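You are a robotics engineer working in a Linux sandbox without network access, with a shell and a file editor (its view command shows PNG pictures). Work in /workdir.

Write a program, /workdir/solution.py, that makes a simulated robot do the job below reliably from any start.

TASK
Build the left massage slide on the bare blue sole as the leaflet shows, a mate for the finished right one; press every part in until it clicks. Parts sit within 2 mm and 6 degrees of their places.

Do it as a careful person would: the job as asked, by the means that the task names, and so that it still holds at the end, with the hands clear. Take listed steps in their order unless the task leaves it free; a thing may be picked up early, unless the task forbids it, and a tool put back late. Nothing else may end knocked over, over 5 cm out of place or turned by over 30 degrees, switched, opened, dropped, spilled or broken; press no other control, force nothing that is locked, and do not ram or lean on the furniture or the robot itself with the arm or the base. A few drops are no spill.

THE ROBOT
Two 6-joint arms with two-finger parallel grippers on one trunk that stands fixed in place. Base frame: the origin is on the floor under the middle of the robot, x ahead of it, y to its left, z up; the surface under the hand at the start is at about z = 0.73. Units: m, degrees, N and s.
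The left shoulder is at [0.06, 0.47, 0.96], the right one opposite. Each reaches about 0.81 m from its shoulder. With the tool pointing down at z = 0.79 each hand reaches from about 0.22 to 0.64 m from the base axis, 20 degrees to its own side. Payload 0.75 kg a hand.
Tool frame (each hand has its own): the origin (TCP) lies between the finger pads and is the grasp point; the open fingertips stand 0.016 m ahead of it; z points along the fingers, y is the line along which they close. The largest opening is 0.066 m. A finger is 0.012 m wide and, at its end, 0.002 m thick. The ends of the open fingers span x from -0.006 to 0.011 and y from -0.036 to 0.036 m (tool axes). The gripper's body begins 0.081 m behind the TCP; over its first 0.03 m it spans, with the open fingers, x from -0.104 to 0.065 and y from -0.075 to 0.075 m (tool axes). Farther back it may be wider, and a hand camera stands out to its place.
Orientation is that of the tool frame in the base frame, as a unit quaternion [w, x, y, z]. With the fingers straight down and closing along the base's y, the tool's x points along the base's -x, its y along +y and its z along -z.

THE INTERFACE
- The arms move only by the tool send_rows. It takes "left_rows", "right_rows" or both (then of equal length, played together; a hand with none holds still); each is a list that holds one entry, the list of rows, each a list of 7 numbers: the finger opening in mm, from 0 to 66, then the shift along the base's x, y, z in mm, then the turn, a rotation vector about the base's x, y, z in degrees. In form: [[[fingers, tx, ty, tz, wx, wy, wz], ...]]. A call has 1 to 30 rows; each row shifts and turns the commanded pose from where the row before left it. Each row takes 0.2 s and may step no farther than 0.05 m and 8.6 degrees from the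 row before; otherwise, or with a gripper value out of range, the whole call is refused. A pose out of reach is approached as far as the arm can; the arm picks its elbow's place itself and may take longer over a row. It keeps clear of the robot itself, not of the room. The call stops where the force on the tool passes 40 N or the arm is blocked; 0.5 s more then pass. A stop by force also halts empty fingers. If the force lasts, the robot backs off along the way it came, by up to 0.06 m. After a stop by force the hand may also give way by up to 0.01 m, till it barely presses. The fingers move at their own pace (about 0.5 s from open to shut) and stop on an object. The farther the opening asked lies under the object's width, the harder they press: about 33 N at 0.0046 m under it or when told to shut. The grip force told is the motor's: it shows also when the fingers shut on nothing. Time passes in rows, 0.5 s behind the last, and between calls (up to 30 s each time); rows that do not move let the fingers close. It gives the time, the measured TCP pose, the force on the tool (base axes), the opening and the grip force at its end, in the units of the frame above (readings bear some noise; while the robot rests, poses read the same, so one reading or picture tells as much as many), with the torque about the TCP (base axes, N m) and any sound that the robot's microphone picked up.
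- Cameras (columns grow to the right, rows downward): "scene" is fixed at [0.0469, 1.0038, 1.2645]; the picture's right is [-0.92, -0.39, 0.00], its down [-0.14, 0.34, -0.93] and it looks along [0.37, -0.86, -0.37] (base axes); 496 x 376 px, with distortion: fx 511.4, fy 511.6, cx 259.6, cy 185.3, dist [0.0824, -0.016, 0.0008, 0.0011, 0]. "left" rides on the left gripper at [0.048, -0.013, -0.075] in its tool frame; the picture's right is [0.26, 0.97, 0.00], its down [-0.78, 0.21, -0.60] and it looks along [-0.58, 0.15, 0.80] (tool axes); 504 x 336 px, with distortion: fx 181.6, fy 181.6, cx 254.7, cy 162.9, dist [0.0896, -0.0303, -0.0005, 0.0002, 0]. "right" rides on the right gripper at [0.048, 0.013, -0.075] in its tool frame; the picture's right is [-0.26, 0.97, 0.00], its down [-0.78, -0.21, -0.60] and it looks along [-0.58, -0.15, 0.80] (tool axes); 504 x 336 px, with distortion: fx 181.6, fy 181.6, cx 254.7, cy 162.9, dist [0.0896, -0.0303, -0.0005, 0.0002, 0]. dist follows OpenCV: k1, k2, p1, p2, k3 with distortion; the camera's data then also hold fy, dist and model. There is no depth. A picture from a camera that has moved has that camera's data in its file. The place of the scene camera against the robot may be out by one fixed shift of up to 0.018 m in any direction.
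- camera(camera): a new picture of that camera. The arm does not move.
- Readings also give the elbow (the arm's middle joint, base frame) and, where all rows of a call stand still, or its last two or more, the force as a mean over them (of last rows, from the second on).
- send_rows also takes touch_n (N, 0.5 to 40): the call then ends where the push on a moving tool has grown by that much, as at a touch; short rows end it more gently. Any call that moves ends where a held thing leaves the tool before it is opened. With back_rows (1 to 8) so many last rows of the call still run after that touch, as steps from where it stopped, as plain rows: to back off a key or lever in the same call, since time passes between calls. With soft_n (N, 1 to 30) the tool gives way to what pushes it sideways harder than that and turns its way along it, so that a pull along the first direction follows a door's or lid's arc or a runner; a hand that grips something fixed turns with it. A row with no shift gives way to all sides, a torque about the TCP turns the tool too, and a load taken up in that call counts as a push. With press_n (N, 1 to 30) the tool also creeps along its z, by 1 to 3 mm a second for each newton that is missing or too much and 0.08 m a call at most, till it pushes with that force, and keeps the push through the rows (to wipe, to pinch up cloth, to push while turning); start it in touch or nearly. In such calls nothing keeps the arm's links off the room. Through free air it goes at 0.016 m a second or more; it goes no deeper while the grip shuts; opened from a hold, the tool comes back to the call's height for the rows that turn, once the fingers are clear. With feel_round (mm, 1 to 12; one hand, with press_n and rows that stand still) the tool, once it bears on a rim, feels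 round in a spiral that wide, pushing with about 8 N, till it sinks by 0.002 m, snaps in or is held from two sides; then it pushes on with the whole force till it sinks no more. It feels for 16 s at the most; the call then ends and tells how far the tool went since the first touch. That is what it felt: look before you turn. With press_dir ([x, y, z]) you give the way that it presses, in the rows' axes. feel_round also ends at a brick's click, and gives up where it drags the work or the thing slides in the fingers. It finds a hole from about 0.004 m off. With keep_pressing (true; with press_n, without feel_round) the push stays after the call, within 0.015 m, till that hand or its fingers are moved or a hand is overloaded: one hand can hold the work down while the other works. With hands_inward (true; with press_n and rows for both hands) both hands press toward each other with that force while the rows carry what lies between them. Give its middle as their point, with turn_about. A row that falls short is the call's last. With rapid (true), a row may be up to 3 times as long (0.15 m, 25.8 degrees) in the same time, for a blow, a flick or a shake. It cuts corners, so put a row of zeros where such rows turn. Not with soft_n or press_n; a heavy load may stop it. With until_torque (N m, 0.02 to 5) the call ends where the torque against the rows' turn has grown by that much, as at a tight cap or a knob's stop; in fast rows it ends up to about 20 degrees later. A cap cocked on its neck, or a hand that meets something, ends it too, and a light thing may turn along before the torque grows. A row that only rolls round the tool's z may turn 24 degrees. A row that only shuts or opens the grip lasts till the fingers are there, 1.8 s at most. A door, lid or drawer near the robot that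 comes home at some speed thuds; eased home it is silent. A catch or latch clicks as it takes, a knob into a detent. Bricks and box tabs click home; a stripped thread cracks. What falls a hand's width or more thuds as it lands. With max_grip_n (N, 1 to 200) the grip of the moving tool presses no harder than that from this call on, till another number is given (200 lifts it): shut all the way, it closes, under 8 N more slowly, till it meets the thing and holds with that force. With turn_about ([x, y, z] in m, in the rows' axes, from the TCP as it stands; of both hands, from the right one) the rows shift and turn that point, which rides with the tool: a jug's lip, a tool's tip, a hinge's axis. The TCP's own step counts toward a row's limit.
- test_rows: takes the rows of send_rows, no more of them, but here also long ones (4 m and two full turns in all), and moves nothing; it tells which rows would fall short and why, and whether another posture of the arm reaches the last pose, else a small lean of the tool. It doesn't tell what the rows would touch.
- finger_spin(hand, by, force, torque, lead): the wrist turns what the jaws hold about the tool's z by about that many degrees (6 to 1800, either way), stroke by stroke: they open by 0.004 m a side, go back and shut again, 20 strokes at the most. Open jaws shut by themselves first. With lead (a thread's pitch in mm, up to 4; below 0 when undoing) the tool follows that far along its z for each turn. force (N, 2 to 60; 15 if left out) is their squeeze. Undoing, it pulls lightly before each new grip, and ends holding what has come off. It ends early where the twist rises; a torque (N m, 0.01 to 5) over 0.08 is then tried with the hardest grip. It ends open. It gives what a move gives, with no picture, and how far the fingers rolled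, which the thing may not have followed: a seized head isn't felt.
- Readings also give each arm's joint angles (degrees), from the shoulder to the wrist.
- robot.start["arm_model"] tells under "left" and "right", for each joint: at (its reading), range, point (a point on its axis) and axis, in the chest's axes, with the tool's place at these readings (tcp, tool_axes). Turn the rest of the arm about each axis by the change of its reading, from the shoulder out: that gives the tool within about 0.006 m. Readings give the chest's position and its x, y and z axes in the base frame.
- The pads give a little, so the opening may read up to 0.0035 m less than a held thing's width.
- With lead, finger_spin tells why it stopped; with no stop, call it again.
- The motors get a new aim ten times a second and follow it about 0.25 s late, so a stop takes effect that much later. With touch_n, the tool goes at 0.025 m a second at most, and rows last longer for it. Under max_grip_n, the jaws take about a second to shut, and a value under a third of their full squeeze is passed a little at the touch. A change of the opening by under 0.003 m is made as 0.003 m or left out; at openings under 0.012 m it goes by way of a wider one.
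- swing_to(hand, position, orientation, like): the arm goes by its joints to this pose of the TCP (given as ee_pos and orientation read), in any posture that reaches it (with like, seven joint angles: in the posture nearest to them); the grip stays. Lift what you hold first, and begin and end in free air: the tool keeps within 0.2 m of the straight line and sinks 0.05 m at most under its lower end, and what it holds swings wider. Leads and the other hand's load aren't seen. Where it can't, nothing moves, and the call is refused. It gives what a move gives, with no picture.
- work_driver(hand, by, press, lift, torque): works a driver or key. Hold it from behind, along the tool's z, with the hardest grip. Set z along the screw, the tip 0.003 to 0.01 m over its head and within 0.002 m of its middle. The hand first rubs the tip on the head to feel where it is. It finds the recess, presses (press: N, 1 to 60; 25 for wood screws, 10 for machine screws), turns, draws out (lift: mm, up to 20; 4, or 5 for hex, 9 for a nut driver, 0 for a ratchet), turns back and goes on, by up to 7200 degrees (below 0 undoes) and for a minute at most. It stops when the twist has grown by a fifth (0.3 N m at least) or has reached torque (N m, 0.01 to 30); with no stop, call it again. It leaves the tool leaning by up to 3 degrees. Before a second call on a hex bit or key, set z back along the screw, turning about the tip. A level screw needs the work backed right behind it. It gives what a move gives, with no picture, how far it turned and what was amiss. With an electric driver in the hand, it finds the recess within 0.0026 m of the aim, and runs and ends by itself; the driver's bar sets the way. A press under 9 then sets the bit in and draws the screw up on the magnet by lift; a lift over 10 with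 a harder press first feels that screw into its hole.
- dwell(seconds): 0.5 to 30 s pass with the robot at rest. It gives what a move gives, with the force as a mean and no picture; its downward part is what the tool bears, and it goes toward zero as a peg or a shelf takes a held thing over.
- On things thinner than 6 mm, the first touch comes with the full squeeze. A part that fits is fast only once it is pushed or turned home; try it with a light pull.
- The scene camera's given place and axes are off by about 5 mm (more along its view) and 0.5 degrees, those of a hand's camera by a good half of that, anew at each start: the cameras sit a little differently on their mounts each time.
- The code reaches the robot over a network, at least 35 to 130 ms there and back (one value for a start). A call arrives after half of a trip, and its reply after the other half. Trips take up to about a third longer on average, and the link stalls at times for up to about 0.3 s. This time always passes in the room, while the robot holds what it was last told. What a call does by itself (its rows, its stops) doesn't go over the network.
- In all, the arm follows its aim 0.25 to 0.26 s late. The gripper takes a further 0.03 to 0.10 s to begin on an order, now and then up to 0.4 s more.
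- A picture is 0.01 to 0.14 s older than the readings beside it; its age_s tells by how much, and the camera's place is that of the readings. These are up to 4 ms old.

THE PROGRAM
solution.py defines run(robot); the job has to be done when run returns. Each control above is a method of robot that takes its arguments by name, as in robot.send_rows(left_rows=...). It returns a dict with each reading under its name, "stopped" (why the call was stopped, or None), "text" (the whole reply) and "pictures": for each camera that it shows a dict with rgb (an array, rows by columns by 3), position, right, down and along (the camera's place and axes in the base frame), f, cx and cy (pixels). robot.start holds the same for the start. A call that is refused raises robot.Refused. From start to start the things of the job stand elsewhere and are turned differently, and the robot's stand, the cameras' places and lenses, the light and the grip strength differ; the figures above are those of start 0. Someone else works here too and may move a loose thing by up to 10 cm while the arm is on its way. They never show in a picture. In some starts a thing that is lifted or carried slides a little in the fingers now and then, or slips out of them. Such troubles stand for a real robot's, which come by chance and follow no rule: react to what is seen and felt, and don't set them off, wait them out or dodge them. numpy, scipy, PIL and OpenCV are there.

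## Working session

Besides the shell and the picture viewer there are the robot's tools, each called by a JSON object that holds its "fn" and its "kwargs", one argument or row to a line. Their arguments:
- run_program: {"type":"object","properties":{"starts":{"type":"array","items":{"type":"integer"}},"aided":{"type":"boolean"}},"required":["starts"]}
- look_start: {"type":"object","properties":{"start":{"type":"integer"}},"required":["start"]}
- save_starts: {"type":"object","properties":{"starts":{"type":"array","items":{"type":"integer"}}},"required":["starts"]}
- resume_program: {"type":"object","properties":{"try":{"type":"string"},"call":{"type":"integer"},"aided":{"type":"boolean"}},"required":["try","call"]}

Start 0 reads:
time: 0.0
left_ee_pos: [0.3503, 0.2279, 1.0602]
left_orientation: [-0.005, 0.002, 1.0, 0.005]
left_contact_force: [-0.3, -0.7, 0.4]
left_wrist_torque: [0.0, 0.01, 0.02]
left_finger_gap: 0.066
left_finger_force: 0.0
left_joint angles: [39.8, 4.1, 0.0, 85.0, 0.0, 91.8, 39.6]
left_elbow: [0.1219, 0.4181, 1.2549]
right_ee_pos: [0.3352, -0.1079, 1.01]
right_orientation: [-0.005, -0.002, 1.0, -0.007]
right_contact_force: [0.9, -0.4, 0.3]
right_wrist_torque: [0.02, -0.02, -0.02]
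right_finger_gap: 0.066
right_finger_force: 0.0
right_joint angles: [52.8, 20.0, 0.0, 72.3, 0.0, 88.7, 52.5]
right_elbow: [0.156, -0.3442, 1.222]
chest position: [0.0, -0.0, 0.96]
chest axes: [[1.0, -0.0002, 0.0], [0.0002, 1.0, 0.0], [0.0, 0.0, 1.0]]
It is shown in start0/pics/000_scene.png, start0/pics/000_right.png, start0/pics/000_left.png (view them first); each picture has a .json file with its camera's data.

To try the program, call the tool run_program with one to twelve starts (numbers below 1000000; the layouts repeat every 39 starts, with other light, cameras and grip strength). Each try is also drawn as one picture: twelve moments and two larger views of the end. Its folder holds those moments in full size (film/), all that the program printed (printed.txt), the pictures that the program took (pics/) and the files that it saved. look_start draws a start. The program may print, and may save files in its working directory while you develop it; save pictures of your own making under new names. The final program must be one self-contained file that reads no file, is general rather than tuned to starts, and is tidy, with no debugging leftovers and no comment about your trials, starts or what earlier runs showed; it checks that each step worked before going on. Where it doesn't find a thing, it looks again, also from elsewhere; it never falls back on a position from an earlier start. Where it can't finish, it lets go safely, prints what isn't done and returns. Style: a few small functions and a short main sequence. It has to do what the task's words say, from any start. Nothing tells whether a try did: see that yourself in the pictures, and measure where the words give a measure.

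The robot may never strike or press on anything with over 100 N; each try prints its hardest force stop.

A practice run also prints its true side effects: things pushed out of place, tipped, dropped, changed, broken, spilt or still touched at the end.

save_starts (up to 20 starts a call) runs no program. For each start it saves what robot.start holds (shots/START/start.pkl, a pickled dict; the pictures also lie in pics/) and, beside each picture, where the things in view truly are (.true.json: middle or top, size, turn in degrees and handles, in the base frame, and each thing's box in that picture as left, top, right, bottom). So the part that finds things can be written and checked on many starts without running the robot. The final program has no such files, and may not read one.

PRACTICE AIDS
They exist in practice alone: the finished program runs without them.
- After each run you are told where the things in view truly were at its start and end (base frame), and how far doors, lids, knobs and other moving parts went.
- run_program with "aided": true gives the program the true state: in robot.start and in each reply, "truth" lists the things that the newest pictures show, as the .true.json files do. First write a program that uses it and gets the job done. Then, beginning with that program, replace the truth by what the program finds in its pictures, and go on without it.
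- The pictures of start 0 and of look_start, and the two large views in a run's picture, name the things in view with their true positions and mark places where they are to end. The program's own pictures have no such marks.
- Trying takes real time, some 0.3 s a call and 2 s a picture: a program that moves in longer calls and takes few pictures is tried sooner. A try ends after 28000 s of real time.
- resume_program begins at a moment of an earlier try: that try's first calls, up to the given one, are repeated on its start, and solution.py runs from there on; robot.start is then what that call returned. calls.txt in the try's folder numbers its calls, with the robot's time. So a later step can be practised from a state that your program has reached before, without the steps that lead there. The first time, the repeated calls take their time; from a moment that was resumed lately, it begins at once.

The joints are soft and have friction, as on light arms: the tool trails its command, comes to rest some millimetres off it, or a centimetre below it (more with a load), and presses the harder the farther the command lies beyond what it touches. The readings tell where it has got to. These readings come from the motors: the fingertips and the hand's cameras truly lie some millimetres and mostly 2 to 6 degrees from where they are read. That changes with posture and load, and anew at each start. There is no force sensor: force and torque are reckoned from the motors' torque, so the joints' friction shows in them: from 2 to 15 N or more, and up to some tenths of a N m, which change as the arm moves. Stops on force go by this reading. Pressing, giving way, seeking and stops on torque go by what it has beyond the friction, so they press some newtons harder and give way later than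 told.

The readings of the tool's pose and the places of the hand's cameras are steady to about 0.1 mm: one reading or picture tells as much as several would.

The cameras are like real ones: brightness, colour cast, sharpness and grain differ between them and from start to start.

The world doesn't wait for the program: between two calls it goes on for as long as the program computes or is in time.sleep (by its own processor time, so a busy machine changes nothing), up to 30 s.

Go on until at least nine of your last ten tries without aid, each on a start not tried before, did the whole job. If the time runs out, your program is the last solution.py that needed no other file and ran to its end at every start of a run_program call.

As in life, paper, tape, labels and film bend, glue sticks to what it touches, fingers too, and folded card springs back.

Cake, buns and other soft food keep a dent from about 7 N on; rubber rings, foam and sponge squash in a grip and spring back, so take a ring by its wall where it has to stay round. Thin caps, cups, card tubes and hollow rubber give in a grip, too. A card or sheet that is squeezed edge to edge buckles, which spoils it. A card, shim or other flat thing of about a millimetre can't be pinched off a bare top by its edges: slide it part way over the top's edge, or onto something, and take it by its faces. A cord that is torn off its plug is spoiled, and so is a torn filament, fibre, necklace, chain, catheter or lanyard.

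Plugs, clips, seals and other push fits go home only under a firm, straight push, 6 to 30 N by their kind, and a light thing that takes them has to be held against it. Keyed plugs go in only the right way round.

```bash
cd /workdir; ls -laR . | head -50; cat start0/pics/*.json; nproc; python3 -V; python3 -c "import cv2, scipy, numpy; print(cv2.__version__, scipy.__version__, numpy.__version__)"
```

```text
.:
total 16
drwxr-xr-x  4 agent agent 4096 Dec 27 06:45 .
drwxr-xr-x 22 root  root  4096 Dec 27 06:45 ..
drwxr-xr-x  2 agent agent 4096 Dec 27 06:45 pics
drwxr-xr-x  3 agent agent 4096 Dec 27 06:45 start0

./pics:
total 8
drwxr-xr-x 2 agent agent 4096 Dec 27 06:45 .
drwxr-xr-x 4 agent agent 4096 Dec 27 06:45 ..

./start0:
total 12
drwxr-xr-x 3 agent agent 4096 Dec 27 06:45 .
drwxr-xr-x 4 agent agent 4096 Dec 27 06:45 ..
drwxr-xr-x 2 agent agent 4096 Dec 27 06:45 pics

./start0/pics:
total 760
drwxr-xr-x 2 agent agent   4096 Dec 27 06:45 .
drwxr-xr-x 3 agent agent   4096 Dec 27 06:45 ..
-rw-r--r-- 1 agent agent    275 Jan  1  1970 000_left.json
-rw-r--r-- 1 agent agent 225642 Jan  1  1970 000_left.png
-rw-r--r-- 1 agent agent    278 Jan  1  1970 000_right.json
-rw-r--r-- 1 agent agent 209547 Jan  1  1970 000_right.png
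-rw-r--r-- 1 agent agent    275 Jan  1  1970 000_scene.json
-rw-r--r-- 1 agent agent 311320 Jan  1  1970 000_scene.png
{"position": [0.3024, 0.2142, 1.1361], "right": [-0.2524, 0.9675, 0.012], "down": [0.7817, 0.1966, 0.5918], "along": [0.5702, 0.1587, -0.806], "f": 181.6, "cx": 254.7, "cy": 162.9, "fy": 181.6, "dist": [0.0896, -0.0303, -0.0005, 0.0002, 0], "model": "radial", "age_s": 0.079}{"position": [0.2889, -0.0936, 1.0839], "right": [0.2533, 0.9673, -0.015], "down": [0.7812, -0.1953, 0.5929], "along": [0.5705, -0.162, -0.8051], "f": 181.6, "cx": 254.7, "cy": 162.9, "fy": 181.6, "dist": [0.0896, -0.0303, -0.0005, 0.0002, 0], "model": "radial", "age_s": 0.075}{"position": [0.0469, 1.0038, 1.2645], "right": [-0.9198, -0.3923, 0.0], "down": [-0.1436, 0.3367, -0.9306], "along": [0.3651, -0.856, -0.3661], "f": 511.4, "cx": 259.6, "cy": 185.3, "fy": 511.6, "dist": [0.0824, -0.016, 0.0008, 0.0011, 0], "model": "radial", "age_s": 0.081}2
Python 3.13.15
4.12.0 1.16.1 2.3.5
```

View /workdir/start0/pics/000_scene.png

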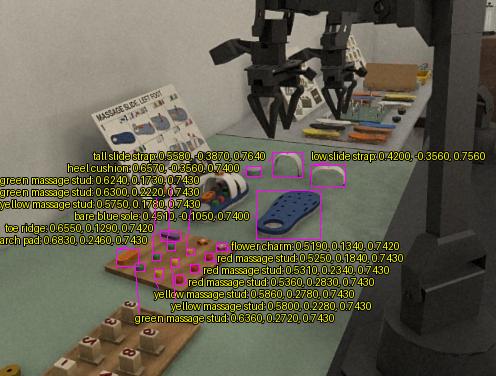

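View /workdir/start0/pics/000_right.png

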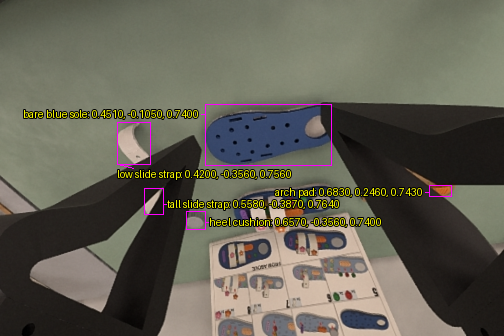

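View /workdir/start0/pics/000_left.png

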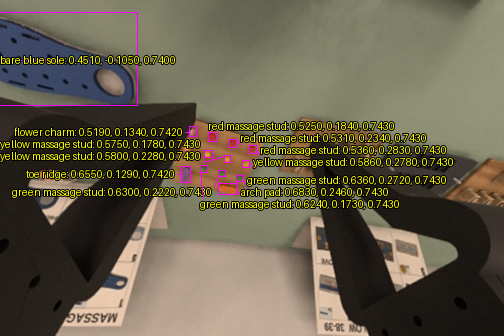

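{"fn": "save_starts", "kwargs": {
  "starts": [0,1,2,3,4,5,6,7,8,9,10,11,12,13,14,15,16,17,18,19]
}}

```text
shots/0: start.pkl, pics/000_scene.true.json, pics/000_right.true.json, pics/000_left.true.json
shots/1: start.pkl, pics/000_scene.true.json, pics/000_right.true.json, pics/000_left.true.json
shots/2: start.pkl, pics/000_scene.true.json, pics/000_right.true.json, pics/000_left.true.json
shots/3: start.pkl, pics/000_scene.true.json, pics/000_right.true.json, pics/000_left.true.json
shots/4: start.pkl, pics/000_scene.true.json, pics/000_right.true.json, pics/000_left.true.json
shots/5: start.pkl, pics/000_scene.true.json, pics/000_right.true.json, pics/000_left.true.json
shots/6: start.pkl, pics/000_scene.true.json, pics/000_right.true.json, pics/000_left.true.json
shots/7: start.pkl, pics/000_scene.true.json, pics/000_right.true.json, pics/000_left.true.json
shots/8: start.pkl, pics/000_scene.true.json, pics/000_right.true.json, pics/000_left.true.json
shots/9: start.pkl, pics/000_scene.true.json, pics/000_right.true.json, pics/000_left.true.json
shots/10: start.pkl, pics/000_scene.true.json, pics/000_right.true.json, pics/000_left.true.json
shots/11: start.pkl, pics/000_scene.true.json, pics/000_right.true.json, pics/000_left.true.json
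shots/12: start.pkl, pics/000_scene.true.json, pics/000_right.true.json, pics/000_left.true.json
shots/13: start.pkl, pics/000_scene.true.json, pics/000_right.true.json, pics/000_left.true.json
shots/14: start.pkl, pics/000_scene.true.json, pics/000_right.true.json, pics/000_left.true.json
shots/15: start.pkl, pics/000_scene.true.json, pics/000_right.true.json, pics/000_left.true.json
shots/16: start.pkl, pics/000_scene.true.json, pics/000_right.true.json, pics/000_left.true.json
shots/17: start.pkl, pics/000_scene.true.json, pics/000_right.true.json, pics/000_left.true.json
shots/18: start.pkl, pics/000_scene.true.json, pics/000_right.true.json, pics/000_left.true.json
shots/19: start.pkl, pics/000_scene.true.json, pics/000_right.true.json, pics/000_left.true.json
```

{"fn": "look_start", "kwargs": {
  "start": 1
}}

```text
time: 0.0
left_ee_pos: [0.4437, 0.2879, 0.9867]
left_orientation: [-0.007, 0.002, 1.0, 0.004]
left_contact_force: [1.4, 0.2, 0.5]
left_wrist_torque: [-0.01, 0.07, -0.03]
left_finger_gap: 0.066
left_finger_force: 0.0
left_joint angles: [25.4, 14.3, 0.0, 85.2, -0.1, 81.4, 25.2]
left_elbow: [0.1789, 0.413, 1.2359]
right_ee_pos: [0.342, -0.082, 0.9759]
right_orientation: [-0.005, -0.002, 1.0, -0.007]
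right_contact_force: [1.2, 0.0, -0.6]
right_wrist_torque: [-0.05, 0.01, -0.01]
right_finger_gap: 0.066
right_finger_force: 0.1
right_joint angles: [54.0, 25.9, 0.0, 69.5, 0.1, 85.6, 53.7]
right_elbow: [0.1679, -0.321, 1.2041]
chest position: [-0.0001, -0.0, 0.9599]
chest axes: [[1.0, -0.0002, 0.0], [0.0002, 1.0, 0.0], [0.0, 0.0, 1.0]]
pictures: runs/002_start1/pics/000_scene.png, runs/002_start1/pics/000_right.png, runs/002_start1/pics/000_left.png
```

```bash
cd /workdir; ls -R shots/0 runs; cat shots/0/pics/000_scene.true.json; python3 -c "
import pickle
d=pickle.load(open('shots/0/start.pkl','rb'))
for k,v in d.items():
    if k=='pictures':
        for c,p in v.items(): print(c,{a:(b if a!='rgb' else b.shape) for a,b in p.items()})
    else: print(repr(k),':',v)
"
```

```text
runs:
002_start1

runs/002_start1:
pics

runs/002_start1/pics:
000_left.json
000_left.png
000_right.json
000_right.png
000_scene.json
000_scene.png

shots/0:
pics
start.pkl

shots/0/pics:
000_left.json
000_left.png
000_left.true.json
000_right.json
000_right.png
000_right.true.json
000_scene.json
000_scene.png
000_scene.true.json
{"time_s": 0.0, "things": [{"name": "bare blue sole", "centre": [0.451, -0.105, 0.74], "size": [0.11, 0.262, 0.02], "yaw": 177.0, "tilt": 0, "foot_top_z": [0.73, 0.75], "box": [256, 190, 320, 239]}, {"name": "heel cushion", "centre": [0.657, -0.356, 0.74], "size": [0.048, 0.048, 0.02], "yaw": 167.0, "tilt": 0, "foot_top_z": [0.73, 0.75], "box": [246, 166, 261, 176]}, {"name": "arch pad", "centre": [0.683, 0.246, 0.743], "size": [0.026, 0.054, 0.021], "yaw": 173.0, "tilt": 0, "foot_top_z": [0.733, 0.754], "box": [116, 249, 138, 266]}, {"name": "toe ridge", "centre": [0.655, 0.129, 0.742], "size": [0.052, 0.015, 0.019], "yaw": 173.0, "tilt": 0, "foot_top_z": [0.733, 0.752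], "box": [160, 231, 180, 241]}, {"name": "red massage stud", "centre": [0.536, 0.283, 0.743], "size": [0.017, 0.017, 0.02], "yaw": 173.0, "tilt": 0, "foot_top_z": [0.733, 0.753], "box": [175, 275, 184, 284]}, {"name": "yellow massage stud", "centre": [0.586, 0.278, 0.743], "size": [0.017, 0.017, 0.02], "yaw": 173.0, "tilt": 0, "foot_top_z": [0.733, 0.753], "box": [154, 269, 163, 278]}, {"name": "red massage stud", "centre": [0.531, 0.234, 0.743], "size": [0.017, 0.017, 0.02], "yaw": 173.0, "tilt": 0, "foot_top_z": [0.733, 0.753], "box": [190, 264, 199, 272]}, {"name": "yellow massage stud", "centre": [0.58, 0.228, 0.743], "size": [0.017, 0.017, 0.02], "yaw": 173.0, "tilt": 0, "foot_top_z": [0.733, 0.753], "box": [171, 258, 179, 266]}, {"name": "green massage stud", "centre": [0.636, 0.272, 0.743], "size": [0.017, 0.017, 0.02], "yaw": 173.0, "tilt": 0, "foot_top_z": [0.733, 0.753], "box": [135, 263, 144, 271]}, {"name": "yellow massage stud", "centre": [0.575, 0.178, 0.743], "size": [0.017, 0.017, 0.02], "yaw": 173.0, "tilt": 0, "foot_top_z": [0.733, 0.753], "box": [186, 248, 194, 255]}, {"name": "green massage stud", "centre": [0.63, 0.222, 0.743], "size": [0.017, 0.017, 0.02], "yaw": 173.0, "tilt": 0, "foot_top_z": [0.733, 0.753], "box": [152, 253, 160, 260]}, {"name": "red massage stud", "centre": [0.525, 0.184, 0.743], "size": [0.017, 0.017, 0.02], "yaw": 173.0, "tilt": 0, "foot_top_z": [0.733, 0.753], "box": [205, 253, 213, 261]}, {"name": "green massage stud", "centre": [0.624, 0.173, 0.743], "size": [0.017, 0.017, 0.02], "yaw": 173.0, "tilt": 0, "foot_top_z": [0.733, 0.753], "box": [167, 243, 175, 250]}, {"name": "low slide strap", "centre": [0.42, -0.356, 0.756], "size": [0.098, 0.034, 0.053], "yaw": -169.0, "tilt": 0, "foot_top_z": [0.73, 0.783], "box": [311, 165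, 345, 186]}, {"name": "tall slide strap", "centre": [0.558, -0.387, 0.764], "size": [0.086, 0.034, 0.068], "yaw": -178.0, "tilt": 0, "foot_top_z": [0.73, 0.798], "box": [272, 152, 302, 177]}, {"name": "flower charm", "centre": [0.519, 0.134, 0.742], "size": [0.023, 0.023, 0.015], "yaw": 173.0, "tilt": 0, "foot_top_z": [0.735, 0.75], "box": [216, 243, 227, 251]}]}'stopped' : None
'text' : time: 0.0
left_ee_pos: [0.3503, 0.2279, 1.0602]
left_orientation: [-0.005, 0.002, 1.0, 0.005]
left_contact_force: [-0.3, -0.7, 0.4]
left_wrist_torque: [0.0, 0.01, 0.02]
left_finger_gap: 0.066
left_finger_force: 0.0
left_joint angles: [39.8, 4.1, 0.0, 85.0, 0.0, 91.8, 39.6]
left_elbow: [0.1219, 0.4181, 1.2549]
right_ee_pos: [0.3352, -0.1079, 1.01]
right_orientation: [-0.005, -0.002, 1.0, -0.007]
right_contact_force: [0.9, -0.4, 0.3]
right_wrist_torque: [0.02, -0.02, -0.02]
right_finger_gap: 0.066
right_finger_force: 0.0
right_joint angles: [52.8, 20.0, 0.0, 72.3, 0.0, 88.7, 52.5]
right_elbow: [0.156, -0.3442, 1.222]
chest position: [0.0, -0.0, 0.96]
chest axes: [[1.0, -0.0002, 0.0], [0.0002, 1.0, 0.0], [0.0, 0.0, 1.0]]
'time' : 0.0
'left_ee_pos' : [0.3503, 0.2279, 1.0602]
'left_orientation' : [-0.005, 0.002, 1.0, 0.005]
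'left_contact_force' : [-0.3, -0.7, 0.4]
'left_wrist_torque' : [0.0, 0.01, 0.02]
'left_finger_gap' : 0.066
'left_finger_force' : 0.0
'left_joint angles' : [39.8, 4.1, 0.0, 85.0, 0.0, 91.8, 39.6]
'left_elbow' : [0.1219, 0.4181, 1.2549]
'right_ee_pos' : [0.3352, -0.1079, 1.01]
'right_orientation' : [-0.005, -0.002, 1.0, -0.007]
'right_contact_force' : [0.9, -0.4, 0.3]
'right_wrist_torque' : [0.02, -0.02, -0.02]
'right_finger_gap' : 0.066
'right_finger_force' : 0.0
'right_joint angles' : [52.8, 20.0, 0.0, 72.3, 0.0, 88.7, 52.5]
'right_elbow' : [0.156, -0.3442, 1.222]
'chest position' : [0.0, -0.0, 0.96]
'chest axes' : [[1.0, -0.0002, 0.0], [0.0002, 1.0, 0.0], [0.0, 0.0, 1.0]]
scene {'position': array([0.0469, 1.0038, 1.2645]), 'right': array([-0.9198, -0.3923,  0.    ]), 'down': array([-0.1436,  0.3367, -0.9306]), 'along': array([ 0.3651, -0.856 , -0.3661]), 'f': 511.4, 'cx': 259.6, 'cy': 185.3, 'fy': 511.6, 'dist': array([ 0.0824, -0.016 ,  0.0008,  0.0011,  0.    ]), 'model': 'radial', 'age_s': 0.081, 'rgb': (376, 496, 3)}
right {'position': array([ 0.2889, -0.0936,  1.0839]), 'right': array([ 0.2533,  0.9673, -0.015 ]), 'down': array([ 0.7812, -0.1953,  0.5929]), 'along': array([ 0.5705, -0.162 , -0.8051]), 'f': 181.6, 'cx': 254.7, 'cy': 162.9, 'fy': 181.6, 'dist': array([ 0.0896, -0.0303, -0.0005,  0.0002,  0.    ]), 'model': 'radial', 'age_s': 0.075, 'rgb': (336, 504, 3)}
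left {'position': array([0.3024, 0.2142, 1.1361]), 'right': array([-0.2524,  0.9675,  0.012 ]), 'down': array([0.7817, 0.1966, 0.5918]), 'along': array([ 0.5702,  0.1587, -0.806 ]), 'f': 181.6, 'cx': 254.7, 'cy': 162.9, 'fy': 181.6, 'dist': array([ 0.0896, -0.0303, -0.0005,  0.0002,  0.    ]), 'model': 'radial', 'age_s': 0.079, 'rgb': (336, 504, 3)}
'arm_model' : {'left': {'at': [39.82, 4.1, 0.0, 84.97, -0.02, 91.77, 39.63], 'range': [[-175.0, 175.0], [-104.0, 70.0], [0.0, 0.0], [2.0, 178.0], [-175.0, 175.0], [-105.0, 126.0], [-175.0, 175.0]], 'point': [[0.06, 0.47, -0.048], [0.06, 0.47, 0.0], [0.06, 0.47, 0.0], [0.1221, 0.4182, 0.295], [0.2757, 0.2902, 0.2982], [0.3525, 0.2261, 0.2998], [0.3514, 0.2272, 0.1951]], 'axis': [[0.0, 0.0, -1.0], [0.6403, 0.7681, 0.0], [0.0, 0.0, 0.0], [0.6403, 0.7681, 0.0], [-0.768, 0.6403, -0.0162], [0.6403, 0.7681, 0.0003], [0.011, -0.0096, 0.9999]], 'slides': [False, False, False, False, False, False, False], 'tcp': [0.3504, 0.2281, 0.1001], 'tool_axes': [[-0.9999, 0.0024, 0.0102], [0.0025, 1.0, 0.0096], [-0.0102, 0.0096, -0.9999]]}, 'right': {'at': [52.77, 19.99, 0.0, 72.28, -0.01, 88.72, 52.49], 'range': [[-175.0, 175.0], [-104.0, 70.0], [0.0, 0.0], [2.0, 178.0], [-175.0, 175.0], [-105.0, 126.0], [-175.0, 175.0]], 'point': [[0.06, -0.47, -0.0481], [0.06, -0.47, 0.0], [0.06, -0.47, 0.0], [0.1559, -0.3438, 0.2616], [0.2768, -0.1847, 0.2536], [0.3372, -0.1051, 0.2497], [0.3362, -0.1066, 0.145]], 'axis': [[0.0, 0.0, 1.0], [-0.7963, 0.605, 0.0], [0.0, 0.0, 0.0], [-0.7963, 0.605, 0.0], [0.6045, 0.7956, -0.0396], [-0.7963, 0.605, -0.0001], [-0.0103, -0.0139, -0.9999]], 'slides': [False, False, False, False, False, False, False], 'tcp': [0.3352, -0.1079, 0.05], 'tool_axes': [[-0.9999, -0.0041, 0.0096], [-0.0042, 0.9999, -0.0138], [-0.0096, -0.0138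, -0.9999]]}}
```

```bash
cd /workdir; mkdir -p v; cat > zoom.py <<'E'
import sys,cv2
f,x0,y0,x1,y1,s=sys.argv[1],*map(int,sys.argv[2:7])
im=cv2.imread(f)[y0:y1,x0:x1]
im=cv2.resize(im,None,fx=s,fy=s,interpolation=cv2.INTER_CUBIC)
cv2.imwrite(sys.argv[7] if len(sys.argv)>7 else 'v/z.png',im)
E
python3 zoom.py shots/0/pics/000_scene.png 60 60 380 320 4 v/a.png
python3 zoom.py shots/0/pics/000_right.png 0 0 504 336 3 v/b.png
python3 - <<'E'
import cv2,numpy as np
for cam in ['scene','right','left']:
    ims=[cv2.imread(f'shots/{i}/pics/000_{cam}.png') for i in range(12)]
    ims=[cv2.resize(i,(504,350)) for i in ims]
    cv2.imwrite(f'v/m_{cam}.png',np.vstack([np.hstack(ims[r*4:r*4+4]) for r in range(3)]))
E
```

```text
(no output)
```

View /workdir/v/a.png

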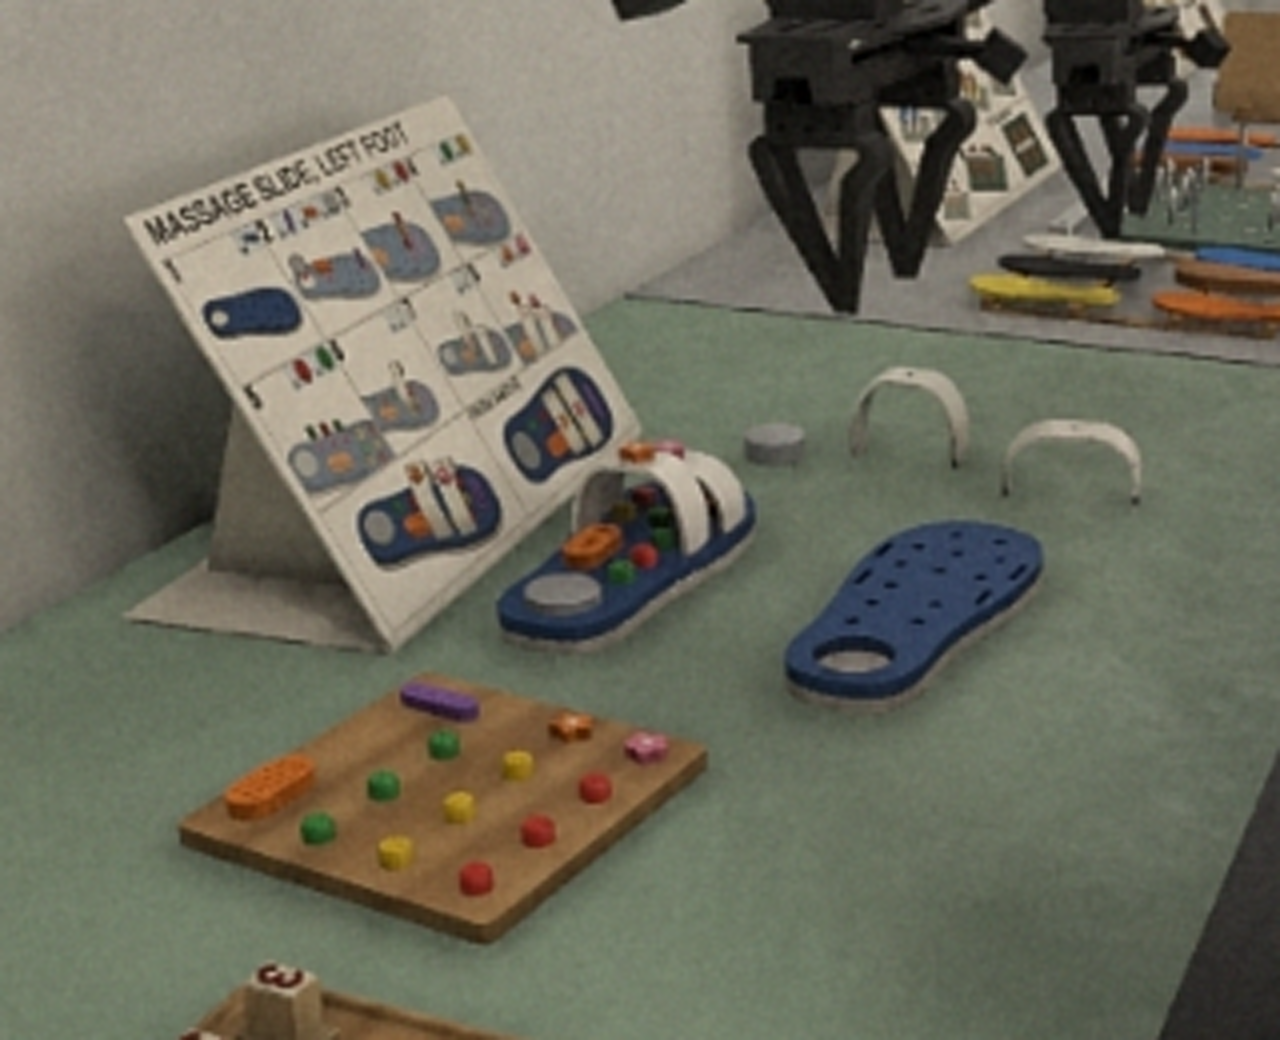

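View /workdir/v/b.png

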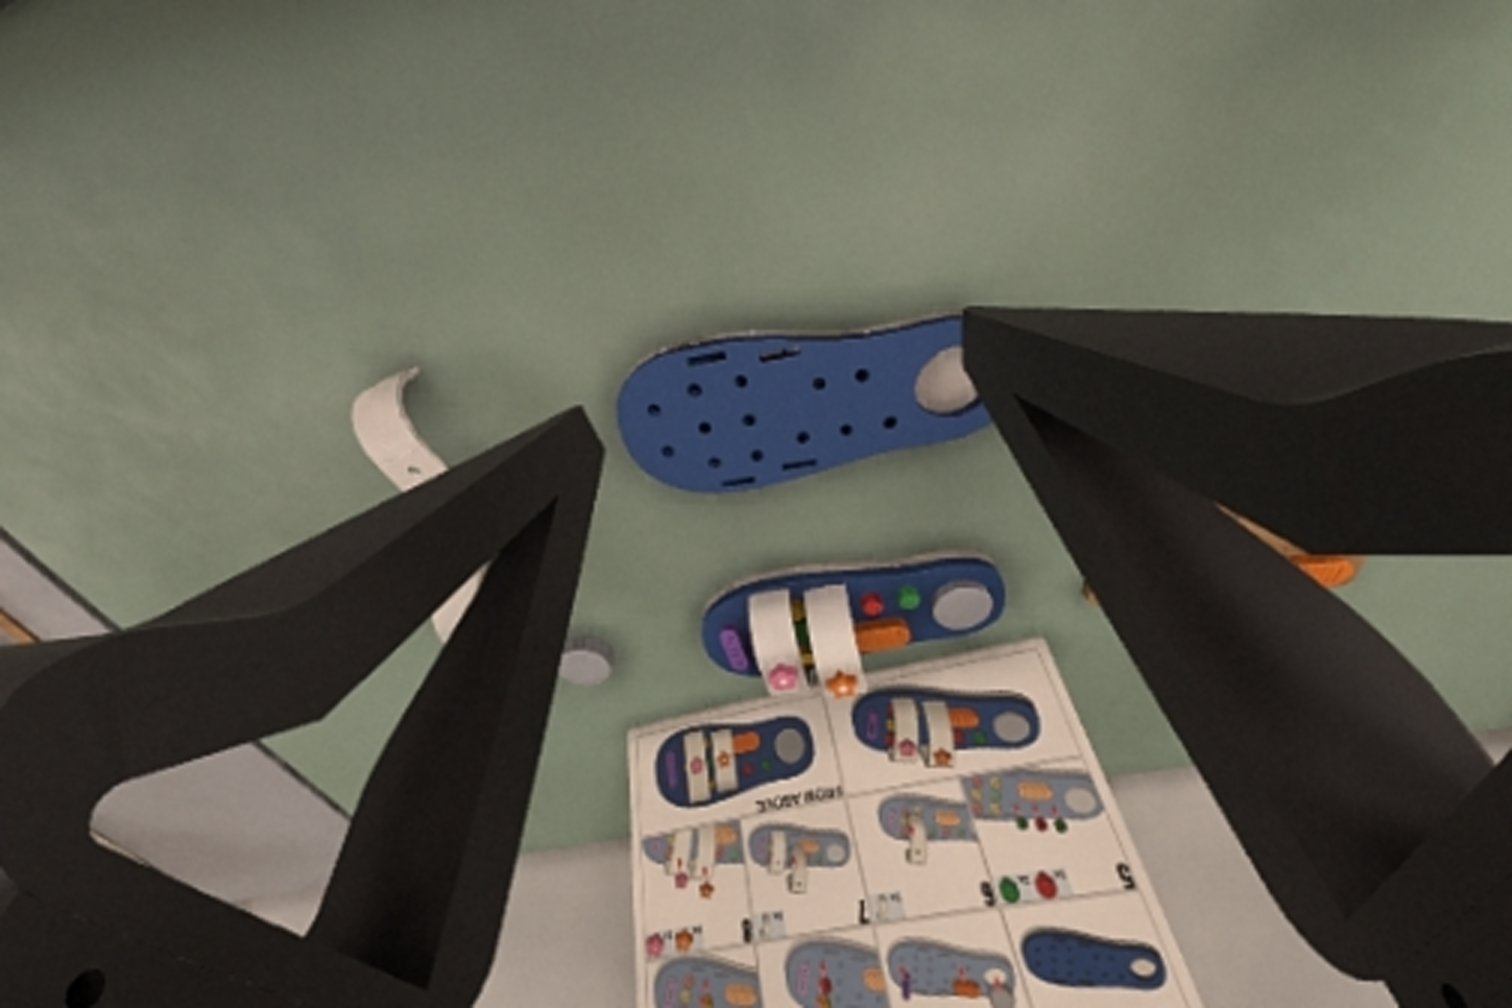

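View /workdir/v/m_scene.png

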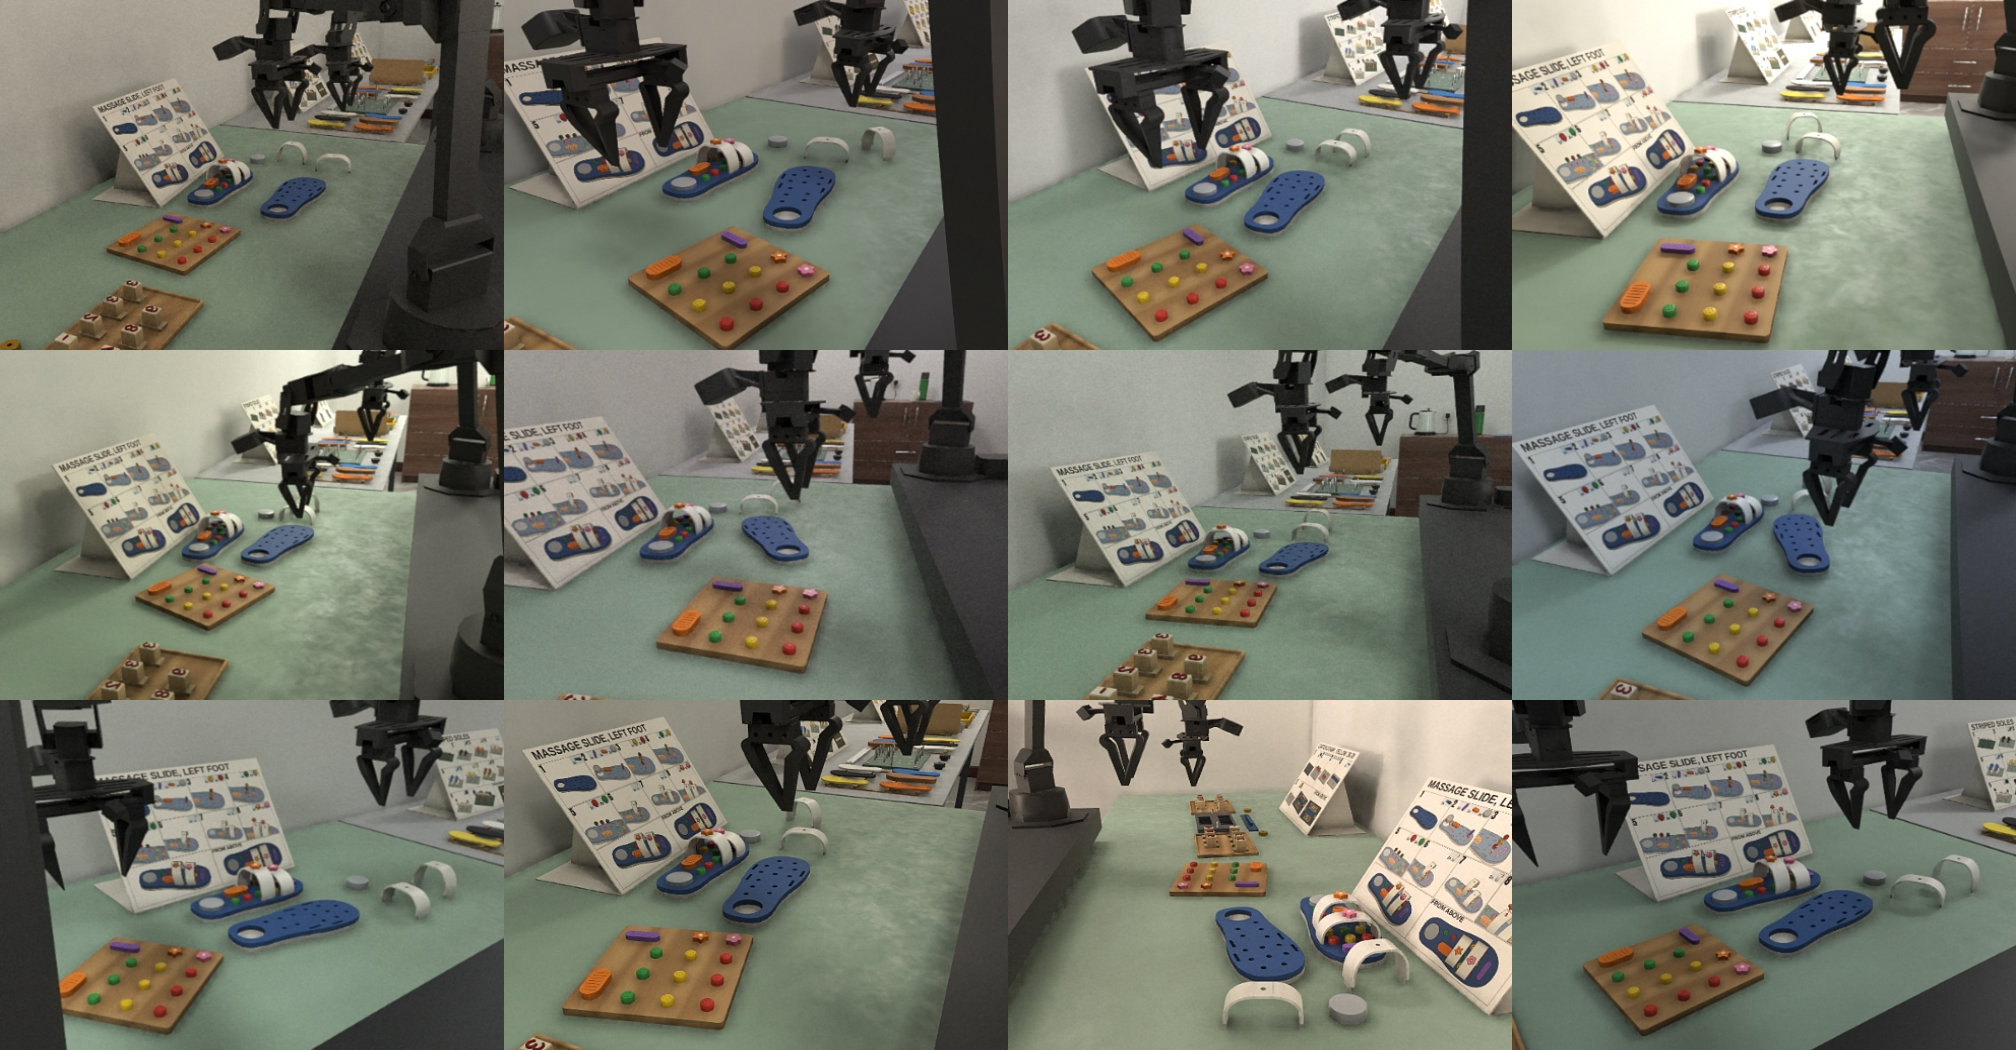

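{"fn": "save_starts", "kwargs": {
  "starts": [20,21,22,23,24,25,26,27,28,29,30,31,32,33,34,35,36,37,38]
}}

```text
shots/20: start.pkl, pics/000_scene.true.json, pics/000_right.true.json, pics/000_left.true.json
shots/21: start.pkl, pics/000_scene.true.json, pics/000_right.true.json, pics/000_left.true.json
shots/22: start.pkl, pics/000_scene.true.json, pics/000_right.true.json, pics/000_left.true.json
shots/23: start.pkl, pics/000_scene.true.json, pics/000_right.true.json, pics/000_left.true.json
shots/24: start.pkl, pics/000_scene.true.json, pics/000_right.true.json, pics/000_left.true.json
shots/25: start.pkl, pics/000_scene.true.json, pics/000_right.true.json, pics/000_left.true.json
shots/26: start.pkl, pics/000_scene.true.json, pics/000_right.true.json, pics/000_left.true.json
shots/27: start.pkl, pics/000_scene.true.json, pics/000_right.true.json, pics/000_left.true.json
shots/28: start.pkl, pics/000_scene.true.json, pics/000_right.true.json, pics/000_left.true.json
shots/29: start.pkl, pics/000_scene.true.json, pics/000_right.true.json, pics/000_left.true.json
shots/30: start.pkl, pics/000_scene.true.json, pics/000_right.true.json, pics/000_left.true.json
shots/31: start.pkl, pics/000_scene.true.json, pics/000_right.true.json, pics/000_left.true.json
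shots/32: start.pkl, pics/000_scene.true.json, pics/000_right.true.json, pics/000_left.true.json
shots/33: start.pkl, pics/000_scene.true.json, pics/000_right.true.json, pics/000_left.true.json
shots/34: start.pkl, pics/000_scene.true.json, pics/000_right.true.json, pics/000_left.true.json
shots/35: start.pkl, pics/000_scene.true.json, pics/000_right.true.json, pics/000_left.true.json
shots/36: start.pkl, pics/000_scene.true.json, pics/000_right.true.json, pics/000_left.true.json
shots/37: start.pkl, pics/000_scene.true.json, pics/000_right.true.json, pics/000_left.true.json
shots/38: start.pkl, pics/000_scene.true.json, pics/000_right.true.json, pics/000_left.true.json
```

```bash
cd /workdir; python3 - <<'E'
import json,glob,pickle,numpy as np
for s in range(39):
    th={}
    import os
    if not os.path.exists(f'shots/{s}'): continue
    for cam in ['scene','left','right']:
        for t in json.load(open(f'shots/{s}/pics/000_{cam}.true.json'))['things']:
            th[(t['name'],tuple(t['centre']))]=t
    d=pickle.load(open(f'shots/{s}/start.pkl','rb'))
    out=f'{s:2d} '
    for n in ['bare blue sole','heel cushion','tall slide strap','low slide strap','arch pad','flower charm']:
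        for k,t in th.items():
            if k[0]==n: out+=f"{n[:4]} {t['centre'][0]:.3f} {t['centre'][1]:.3f} {t['yaw']:5.0f}| "
    print(out, len(th), d['pictures']['scene']['position'], d['pictures']['left']['f'],d['pictures']['left']['rgb'].shape, [t['foot_top_z'] for k,t in th.items() if k[0]=='bare blue sole'])
    if s==0: names=set()
    names|=set(k[0] for k in th)
print(names)
E
```

```text
 0 bare 0.451 -0.105   177| heel 0.657 -0.356   167| tall 0.558 -0.387  -178| low  0.420 -0.356  -169| arch 0.683 0.246   173| flow 0.519 0.134   173|  16 [0.0469 1.0038 1.2645] 181.6 (336, 504, 3) [[0.73, 0.75]]
 1 bare 0.452 -0.106  -166| heel 0.641 -0.354   165| tall 0.410 -0.415   147| low  0.498 -0.325  -163| arch 0.498 0.216   168| flow 0.324 0.120   168|  16 [0.0883 0.6332 1.1523] 181.6 (336, 504, 3) [[0.73, 0.75]]
 2 bare 0.500 -0.082  -172| heel 0.633 -0.354   147| tall 0.491 -0.392  -176| low  0.508 -0.329  -178| arch 0.610 0.240   164| flow 0.430 0.156   164|  16 [0.0934 0.6117 1.2187] 181.6 (336, 504, 3) [[0.73, 0.75]]
 3 bare 0.478 -0.136   176| heel 0.570 -0.352  -166| tall 0.514 -0.455  -160| low  0.461 -0.342   167| arch 0.602 0.252  -175| flow 0.464 0.109  -175|  16 [0.3137 0.7019 1.1553] 181.6 (336, 504, 3) [[0.73, 0.75]]
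 4 bare 0.491 -0.124   166| heel 0.587 -0.345   178| tall 0.489 -0.417  -146| low  0.490 -0.323   172| arch 0.651 0.191   159| flow 0.464 0.124   159|  16 [0.1868 1.0032 1.2333] 181.6 (336, 504, 3) [[0.73, 0.75]]
 5 bare 0.451 -0.142  -152| heel 0.637 -0.337   161| tall 0.473 -0.462  -172| low  0.524 -0.330  -174| arch 0.508 0.231   175| flow 0.347 0.114   175|  16 [0.2997 0.7149 1.0865] 181.6 (336, 504, 3) [[0.73, 0.75]]
 6 bare 0.467 -0.112   168| heel 0.611 -0.335  -178| tall 0.470 -0.455   175| low  0.466 -0.317   172| arch 0.627 0.242  -177| flow 0.483 0.104  -177|  16 [0.221  1.0534 1.114 ] 181.6 (336, 504, 3) [[0.73, 0.75]]
 7 bare 0.474 -0.086  -154| heel 0.623 -0.289  -168| tall 0.531 -0.428   157| low  0.511 -0.292  -152| arch 0.587 0.252   168| flow 0.413 0.155   168|  16 [0.253  0.6905 1.2009] 181.6 (336, 504, 3) [[0.73, 0.75]]
 8 bare 0.509 -0.101   172| heel 0.573 -0.346   161| tall 0.455 -0.453   175| low  0.436 -0.327   171| arch 0.560 0.292  -146| flow 0.506 0.100  -146|  16 [-0.0964  0.478   1.1934] 181.6 (336, 504, 3) [[0.73, 0.75]]
 9 bare 0.505 -0.068  -176| heel 0.646 -0.294  -170| tall 0.574 -0.444   160| low  0.513 -0.278  -173| arch 0.587 0.287  -165| flow 0.474 0.123  -165|  16 [0.1715 0.6751 1.1748] 181.6 (336, 504, 3) [[0.73, 0.75]]
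10 bare 0.505 -0.139  -171| heel 0.595 -0.350  -180| tall 0.658 -0.283  -176| low  0.486 -0.346   170| arch 0.566 0.235   169| flow 0.394 0.136   169|  16 [ 0.4001 -0.8557  1.1327] 181.6 (336, 504, 3) [[0.73, 0.75]]
11 bare 0.495 -0.116  -167| heel 0.573 -0.337   179| tall 0.463 -0.457  -166| low  0.459 -0.338  -152| arch 0.573 0.224  -175| flow 0.433 0.082  -175|  16 [-0.1085  0.3999  1.2029] 181.6 (336, 504, 3) [[0.73, 0.75]]
12 bare 0.492 -0.134  -177| heel 0.675 -0.350  -172| tall 0.543 -0.410  -176| low  0.500 -0.341  -180| arch 0.692 0.190   151| flow 0.497 0.150   151|  16 [0.173  0.6689 1.0944] 181.6 (336, 504, 3) [[0.73, 0.75]]
13 bare 0.454 -0.130  -177| heel 0.695 -0.297  -176| tall 0.589 -0.441   175| low  0.531 -0.360  -179| arch 0.532 0.269  -144| flow 0.487 0.075  -144|  16 [ 0.1827 -0.8679  1.0444] 181.6 (336, 504, 3) [[0.73, 0.75]]
14 bare 0.480 -0.125   177| heel 0.618 -0.327  -157| tall 0.449 -0.461  -158| low  0.446 -0.311   171| arch 0.503 0.244   170| flow 0.332 0.141   170|  16 [0.0474 0.6281 1.1753] 181.6 (336, 504, 3) [[0.73, 0.75]]
15 bare 0.473 -0.122  -164| heel 0.612 -0.306  -155| tall 0.594 -0.399  -170| low  0.422 -0.320  -179| arch 0.546 0.203   158| flow 0.358 0.138   158|  16 [0.2473 1.02   1.3426] 181.6 (336, 504, 3) [[0.73, 0.75]]
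16 bare 0.465 -0.107   178| heel 0.537 -0.309   157| tall 0.531 -0.438  -169| low  0.400 -0.325   145| arch 0.593 0.243  -169| flow 0.471 0.086  -169|  16 [ 0.1099 -0.8269  1.0664] 181.6 (336, 504, 3) [[0.73, 0.75]]
17 bare 0.475 -0.116   153| heel 0.660 -0.356  -164| tall 0.524 -0.330  -169| low  0.397 -0.337   148| arch 0.623 0.241   178| flow 0.468 0.116   178|  16 [0.1209 1.0022 1.3651] 181.6 (336, 504, 3) [[0.73, 0.75]]
18 bare 0.454 -0.130  -168| heel 0.638 -0.337   156| tall 0.418 -0.420   146| low  0.474 -0.324  -161| arch 0.565 0.230  -177| flow 0.423 0.091  -177|  16 [0.3881 0.6949 1.1302] 181.6 (336, 504, 3) [[0.73, 0.75]]
19 bare 0.463 -0.123   173| heel 0.657 -0.349   158| tall 0.440 -0.390   180| low  0.523 -0.335  -177| arch 0.634 0.269  -160| flow 0.536 0.096  -160|  16 [ 0.0338 -0.756   1.035 ] 181.6 (336, 504, 3) [[0.73, 0.75]]
20 bare 0.476 -0.112   162| heel 0.660 -0.316  -168| tall 0.554 -0.327   146| low  0.393 -0.306   155| arch 0.674 0.210   161| flow 0.489 0.136   161|  16 [ 0.3334 -0.7859  1.2374] 181.6 (336, 504, 3) [[0.73, 0.75]]
21 bare 0.476 -0.131   170| heel 0.628 -0.330   148| tall 0.587 -0.422  -158| low  0.435 -0.348   167| arch 0.581 0.194   158| flow 0.392 0.130   158|  16 [ 0.0447 -0.7497  1.2116] 181.6 (336, 504, 3) [[0.73, 0.75]]
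22 bare 0.473 -0.108  -152| heel 0.559 -0.316   164| tall 0.466 -0.424   144| low  0.396 -0.330   177| arch 0.604 0.283  -163| flow 0.498 0.114  -163|  16 [ 0.3893 -0.9143  1.0648] 181.6 (336, 504, 3) [[0.73, 0.75]]
23 bare 0.466 -0.125  -155| heel 0.645 -0.321  -168| tall 0.440 -0.412  -179| low  0.475 -0.348  -163| arch 0.590 0.197   162| flow 0.408 0.119   162|  16 [ 0.2924 -0.1777  1.7391] 181.6 (336, 504, 3) [[0.73, 0.75]]
24 bare 0.459 -0.145  -174| heel 0.595 -0.321  -155| tall 0.575 -0.425  -157| low  0.441 -0.349   167| arch 0.508 0.250  -175| flow 0.368 0.108  -175|  16 [0.3247 0.6958 1.1902] 181.6 (336, 504, 3) [[0.73, 0.75]]
25 bare 0.488 -0.121  -167| heel 0.692 -0.313   177| tall 0.507 -0.457  -173| low  0.503 -0.352   179| arch 0.613 0.209   152| flow 0.419 0.165   152|  16 [ 0.1121 -0.8077  1.1238] 181.6 (336, 504, 3) [[0.73, 0.75]]
26 bare 0.463 -0.128  -161| heel 0.669 -0.332   162| tall 0.572 -0.433  -152| low  0.505 -0.314   164| arch 0.565 0.192   163| flow 0.383 0.112   163|  16 [0.2345 0.6593 1.192 ] 181.6 (336, 504, 3) [[0.73, 0.75]]
27 bare 0.477 -0.151   159| heel 0.661 -0.294  -150| tall 0.615 -0.401   151| low  0.417 -0.356  -151| arch 0.648 0.207   175| flow 0.487 0.091   175|  16 [ 0.0924 -0.7877  1.1416] 181.6 (336, 504, 3) [[0.73, 0.75]]
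28 bare 0.520 -0.137  -180| heel 0.631 -0.338   163| tall 0.444 -0.450  -155| low  0.497 -0.343  -160| arch 0.563 0.253  -154| flow 0.484 0.071  -154|  16 [0.2398 0.683  1.0806] 181.6 (336, 504, 3) [[0.73, 0.75]]
29 bare 0.494 -0.084   180| heel 0.604 -0.346  -166| tall 0.436 -0.388   149| low  0.500 -0.297   155| arch 0.612 0.218   161| flow 0.427 0.145   161|  16 [0.3365 0.733  1.054 ] 181.6 (336, 504, 3) [[0.73, 0.75]]
30 bare 0.485 -0.073  -180| heel 0.542 -0.252   176| tall 0.525 -0.432  -169| low  0.405 -0.285   166| arch 0.606 0.229   154| flow 0.414 0.177   154|  16 [0.0327 0.9627 1.3281] 181.6 (336, 504, 3) [[0.73, 0.75]]
31 bare 0.492 -0.146  -179| heel 0.598 -0.318   151| tall 0.505 -0.459   170| low  0.434 -0.342  -166| arch 0.571 0.254  -162| flow 0.467 0.084  -162|  16 [0.3851 0.6724 1.2393] 181.6 (336, 504, 3) [[0.73, 0.75]]
32 bare 0.470 -0.086   179| heel 0.626 -0.334  -175| tall 0.534 -0.354   180| low  0.413 -0.322  -156| arch 0.590 0.253   169| flow 0.418 0.153   169|  16 [0.0498 0.6462 1.1207] 181.6 (336, 504, 3) [[0.73, 0.75]]
33 bare 0.505 -0.117  -169| heel 0.543 -0.349   159| tall 0.625 -0.433   159| low  0.383 -0.326   170| arch 0.540 0.264  -161| flow 0.439 0.092  -161|  16 [0.154  0.6433 1.2298] 181.6 (336, 504, 3) [[0.73, 0.75]]
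34 bare 0.494 -0.151   169| heel 0.678 -0.313  -162| tall 0.417 -0.425   168| low  0.477 -0.340  -166| arch 0.529 0.200   148| flow 0.332 0.170   148|  16 [0.2499 0.7282 1.0955] 181.6 (336, 504, 3) [[0.73, 0.75]]
35 bare 0.495 -0.151   167| heel 0.670 -0.314   164| tall 0.644 -0.427   172| low  0.520 -0.344   168| arch 0.605 0.196   160| flow 0.419 0.124   160|  16 [-0.0877  0.9072  1.273 ] 181.6 (336, 504, 3) [[0.73, 0.75]]
36 bare 0.465 -0.078   177| heel 0.690 -0.307   161| tall 0.573 -0.364  -172| low  0.509 -0.285   158| arch 0.515 0.260  -175| flow 0.375 0.118  -175|  16 [ 0.2796 -0.8424  1.1687] 181.6 (336, 504, 3) [[0.73, 0.75]]
37 bare 0.502 -0.129  -175| heel 0.664 -0.348   178| tall 0.554 -0.306  -172| low  0.405 -0.323  -157| arch 0.549 0.179   145| flow 0.351 0.159   145|  16 [0.3222 0.8009 1.0805] 181.6 (336, 504, 3) [[0.73, 0.75]]
38 bare 0.472 -0.099  -157| heel 0.610 -0.348  -158| tall 0.489 -0.462   176| low  0.499 -0.335  -165| arch 0.515 0.288  -156| flow 0.429 0.109  -156|  16 [0.065  0.6534 1.2   ] 181.6 (336, 504, 3) [[0.73, 0.75]]
{'bare blue sole', 'tall slide strap', 'yellow massage stud', 'heel cushion', 'green massage stud', 'toe ridge', 'low slide strap', 'arch pad', 'red massage stud', 'flower charm'}
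```

```bash
cd /workdir; python3 - <<'E'
import cv2,numpy as np
for cam in ['scene','right','left']:
  for k in range(3):
    ims=[cv2.imread(f'shots/{min(i,38)}/pics/000_{cam}.png') for i in range(3+k*12,3+k*12+12)]
    ims=[cv2.resize(i,(504,350)) for i in ims]
    cv2.imwrite(f'v/m_{cam}{k}.png',np.vstack([np.hstack(ims[r*4:r*4+4]) for r in range(3)]))
E
python3 zoom.py shots/10/pics/000_scene.png 150 70 496 376 4 v/a.png
python3 zoom.py shots/3/pics/000_scene.png 0 30 340 376 4 v/b.png
```

```text
(no output)
```

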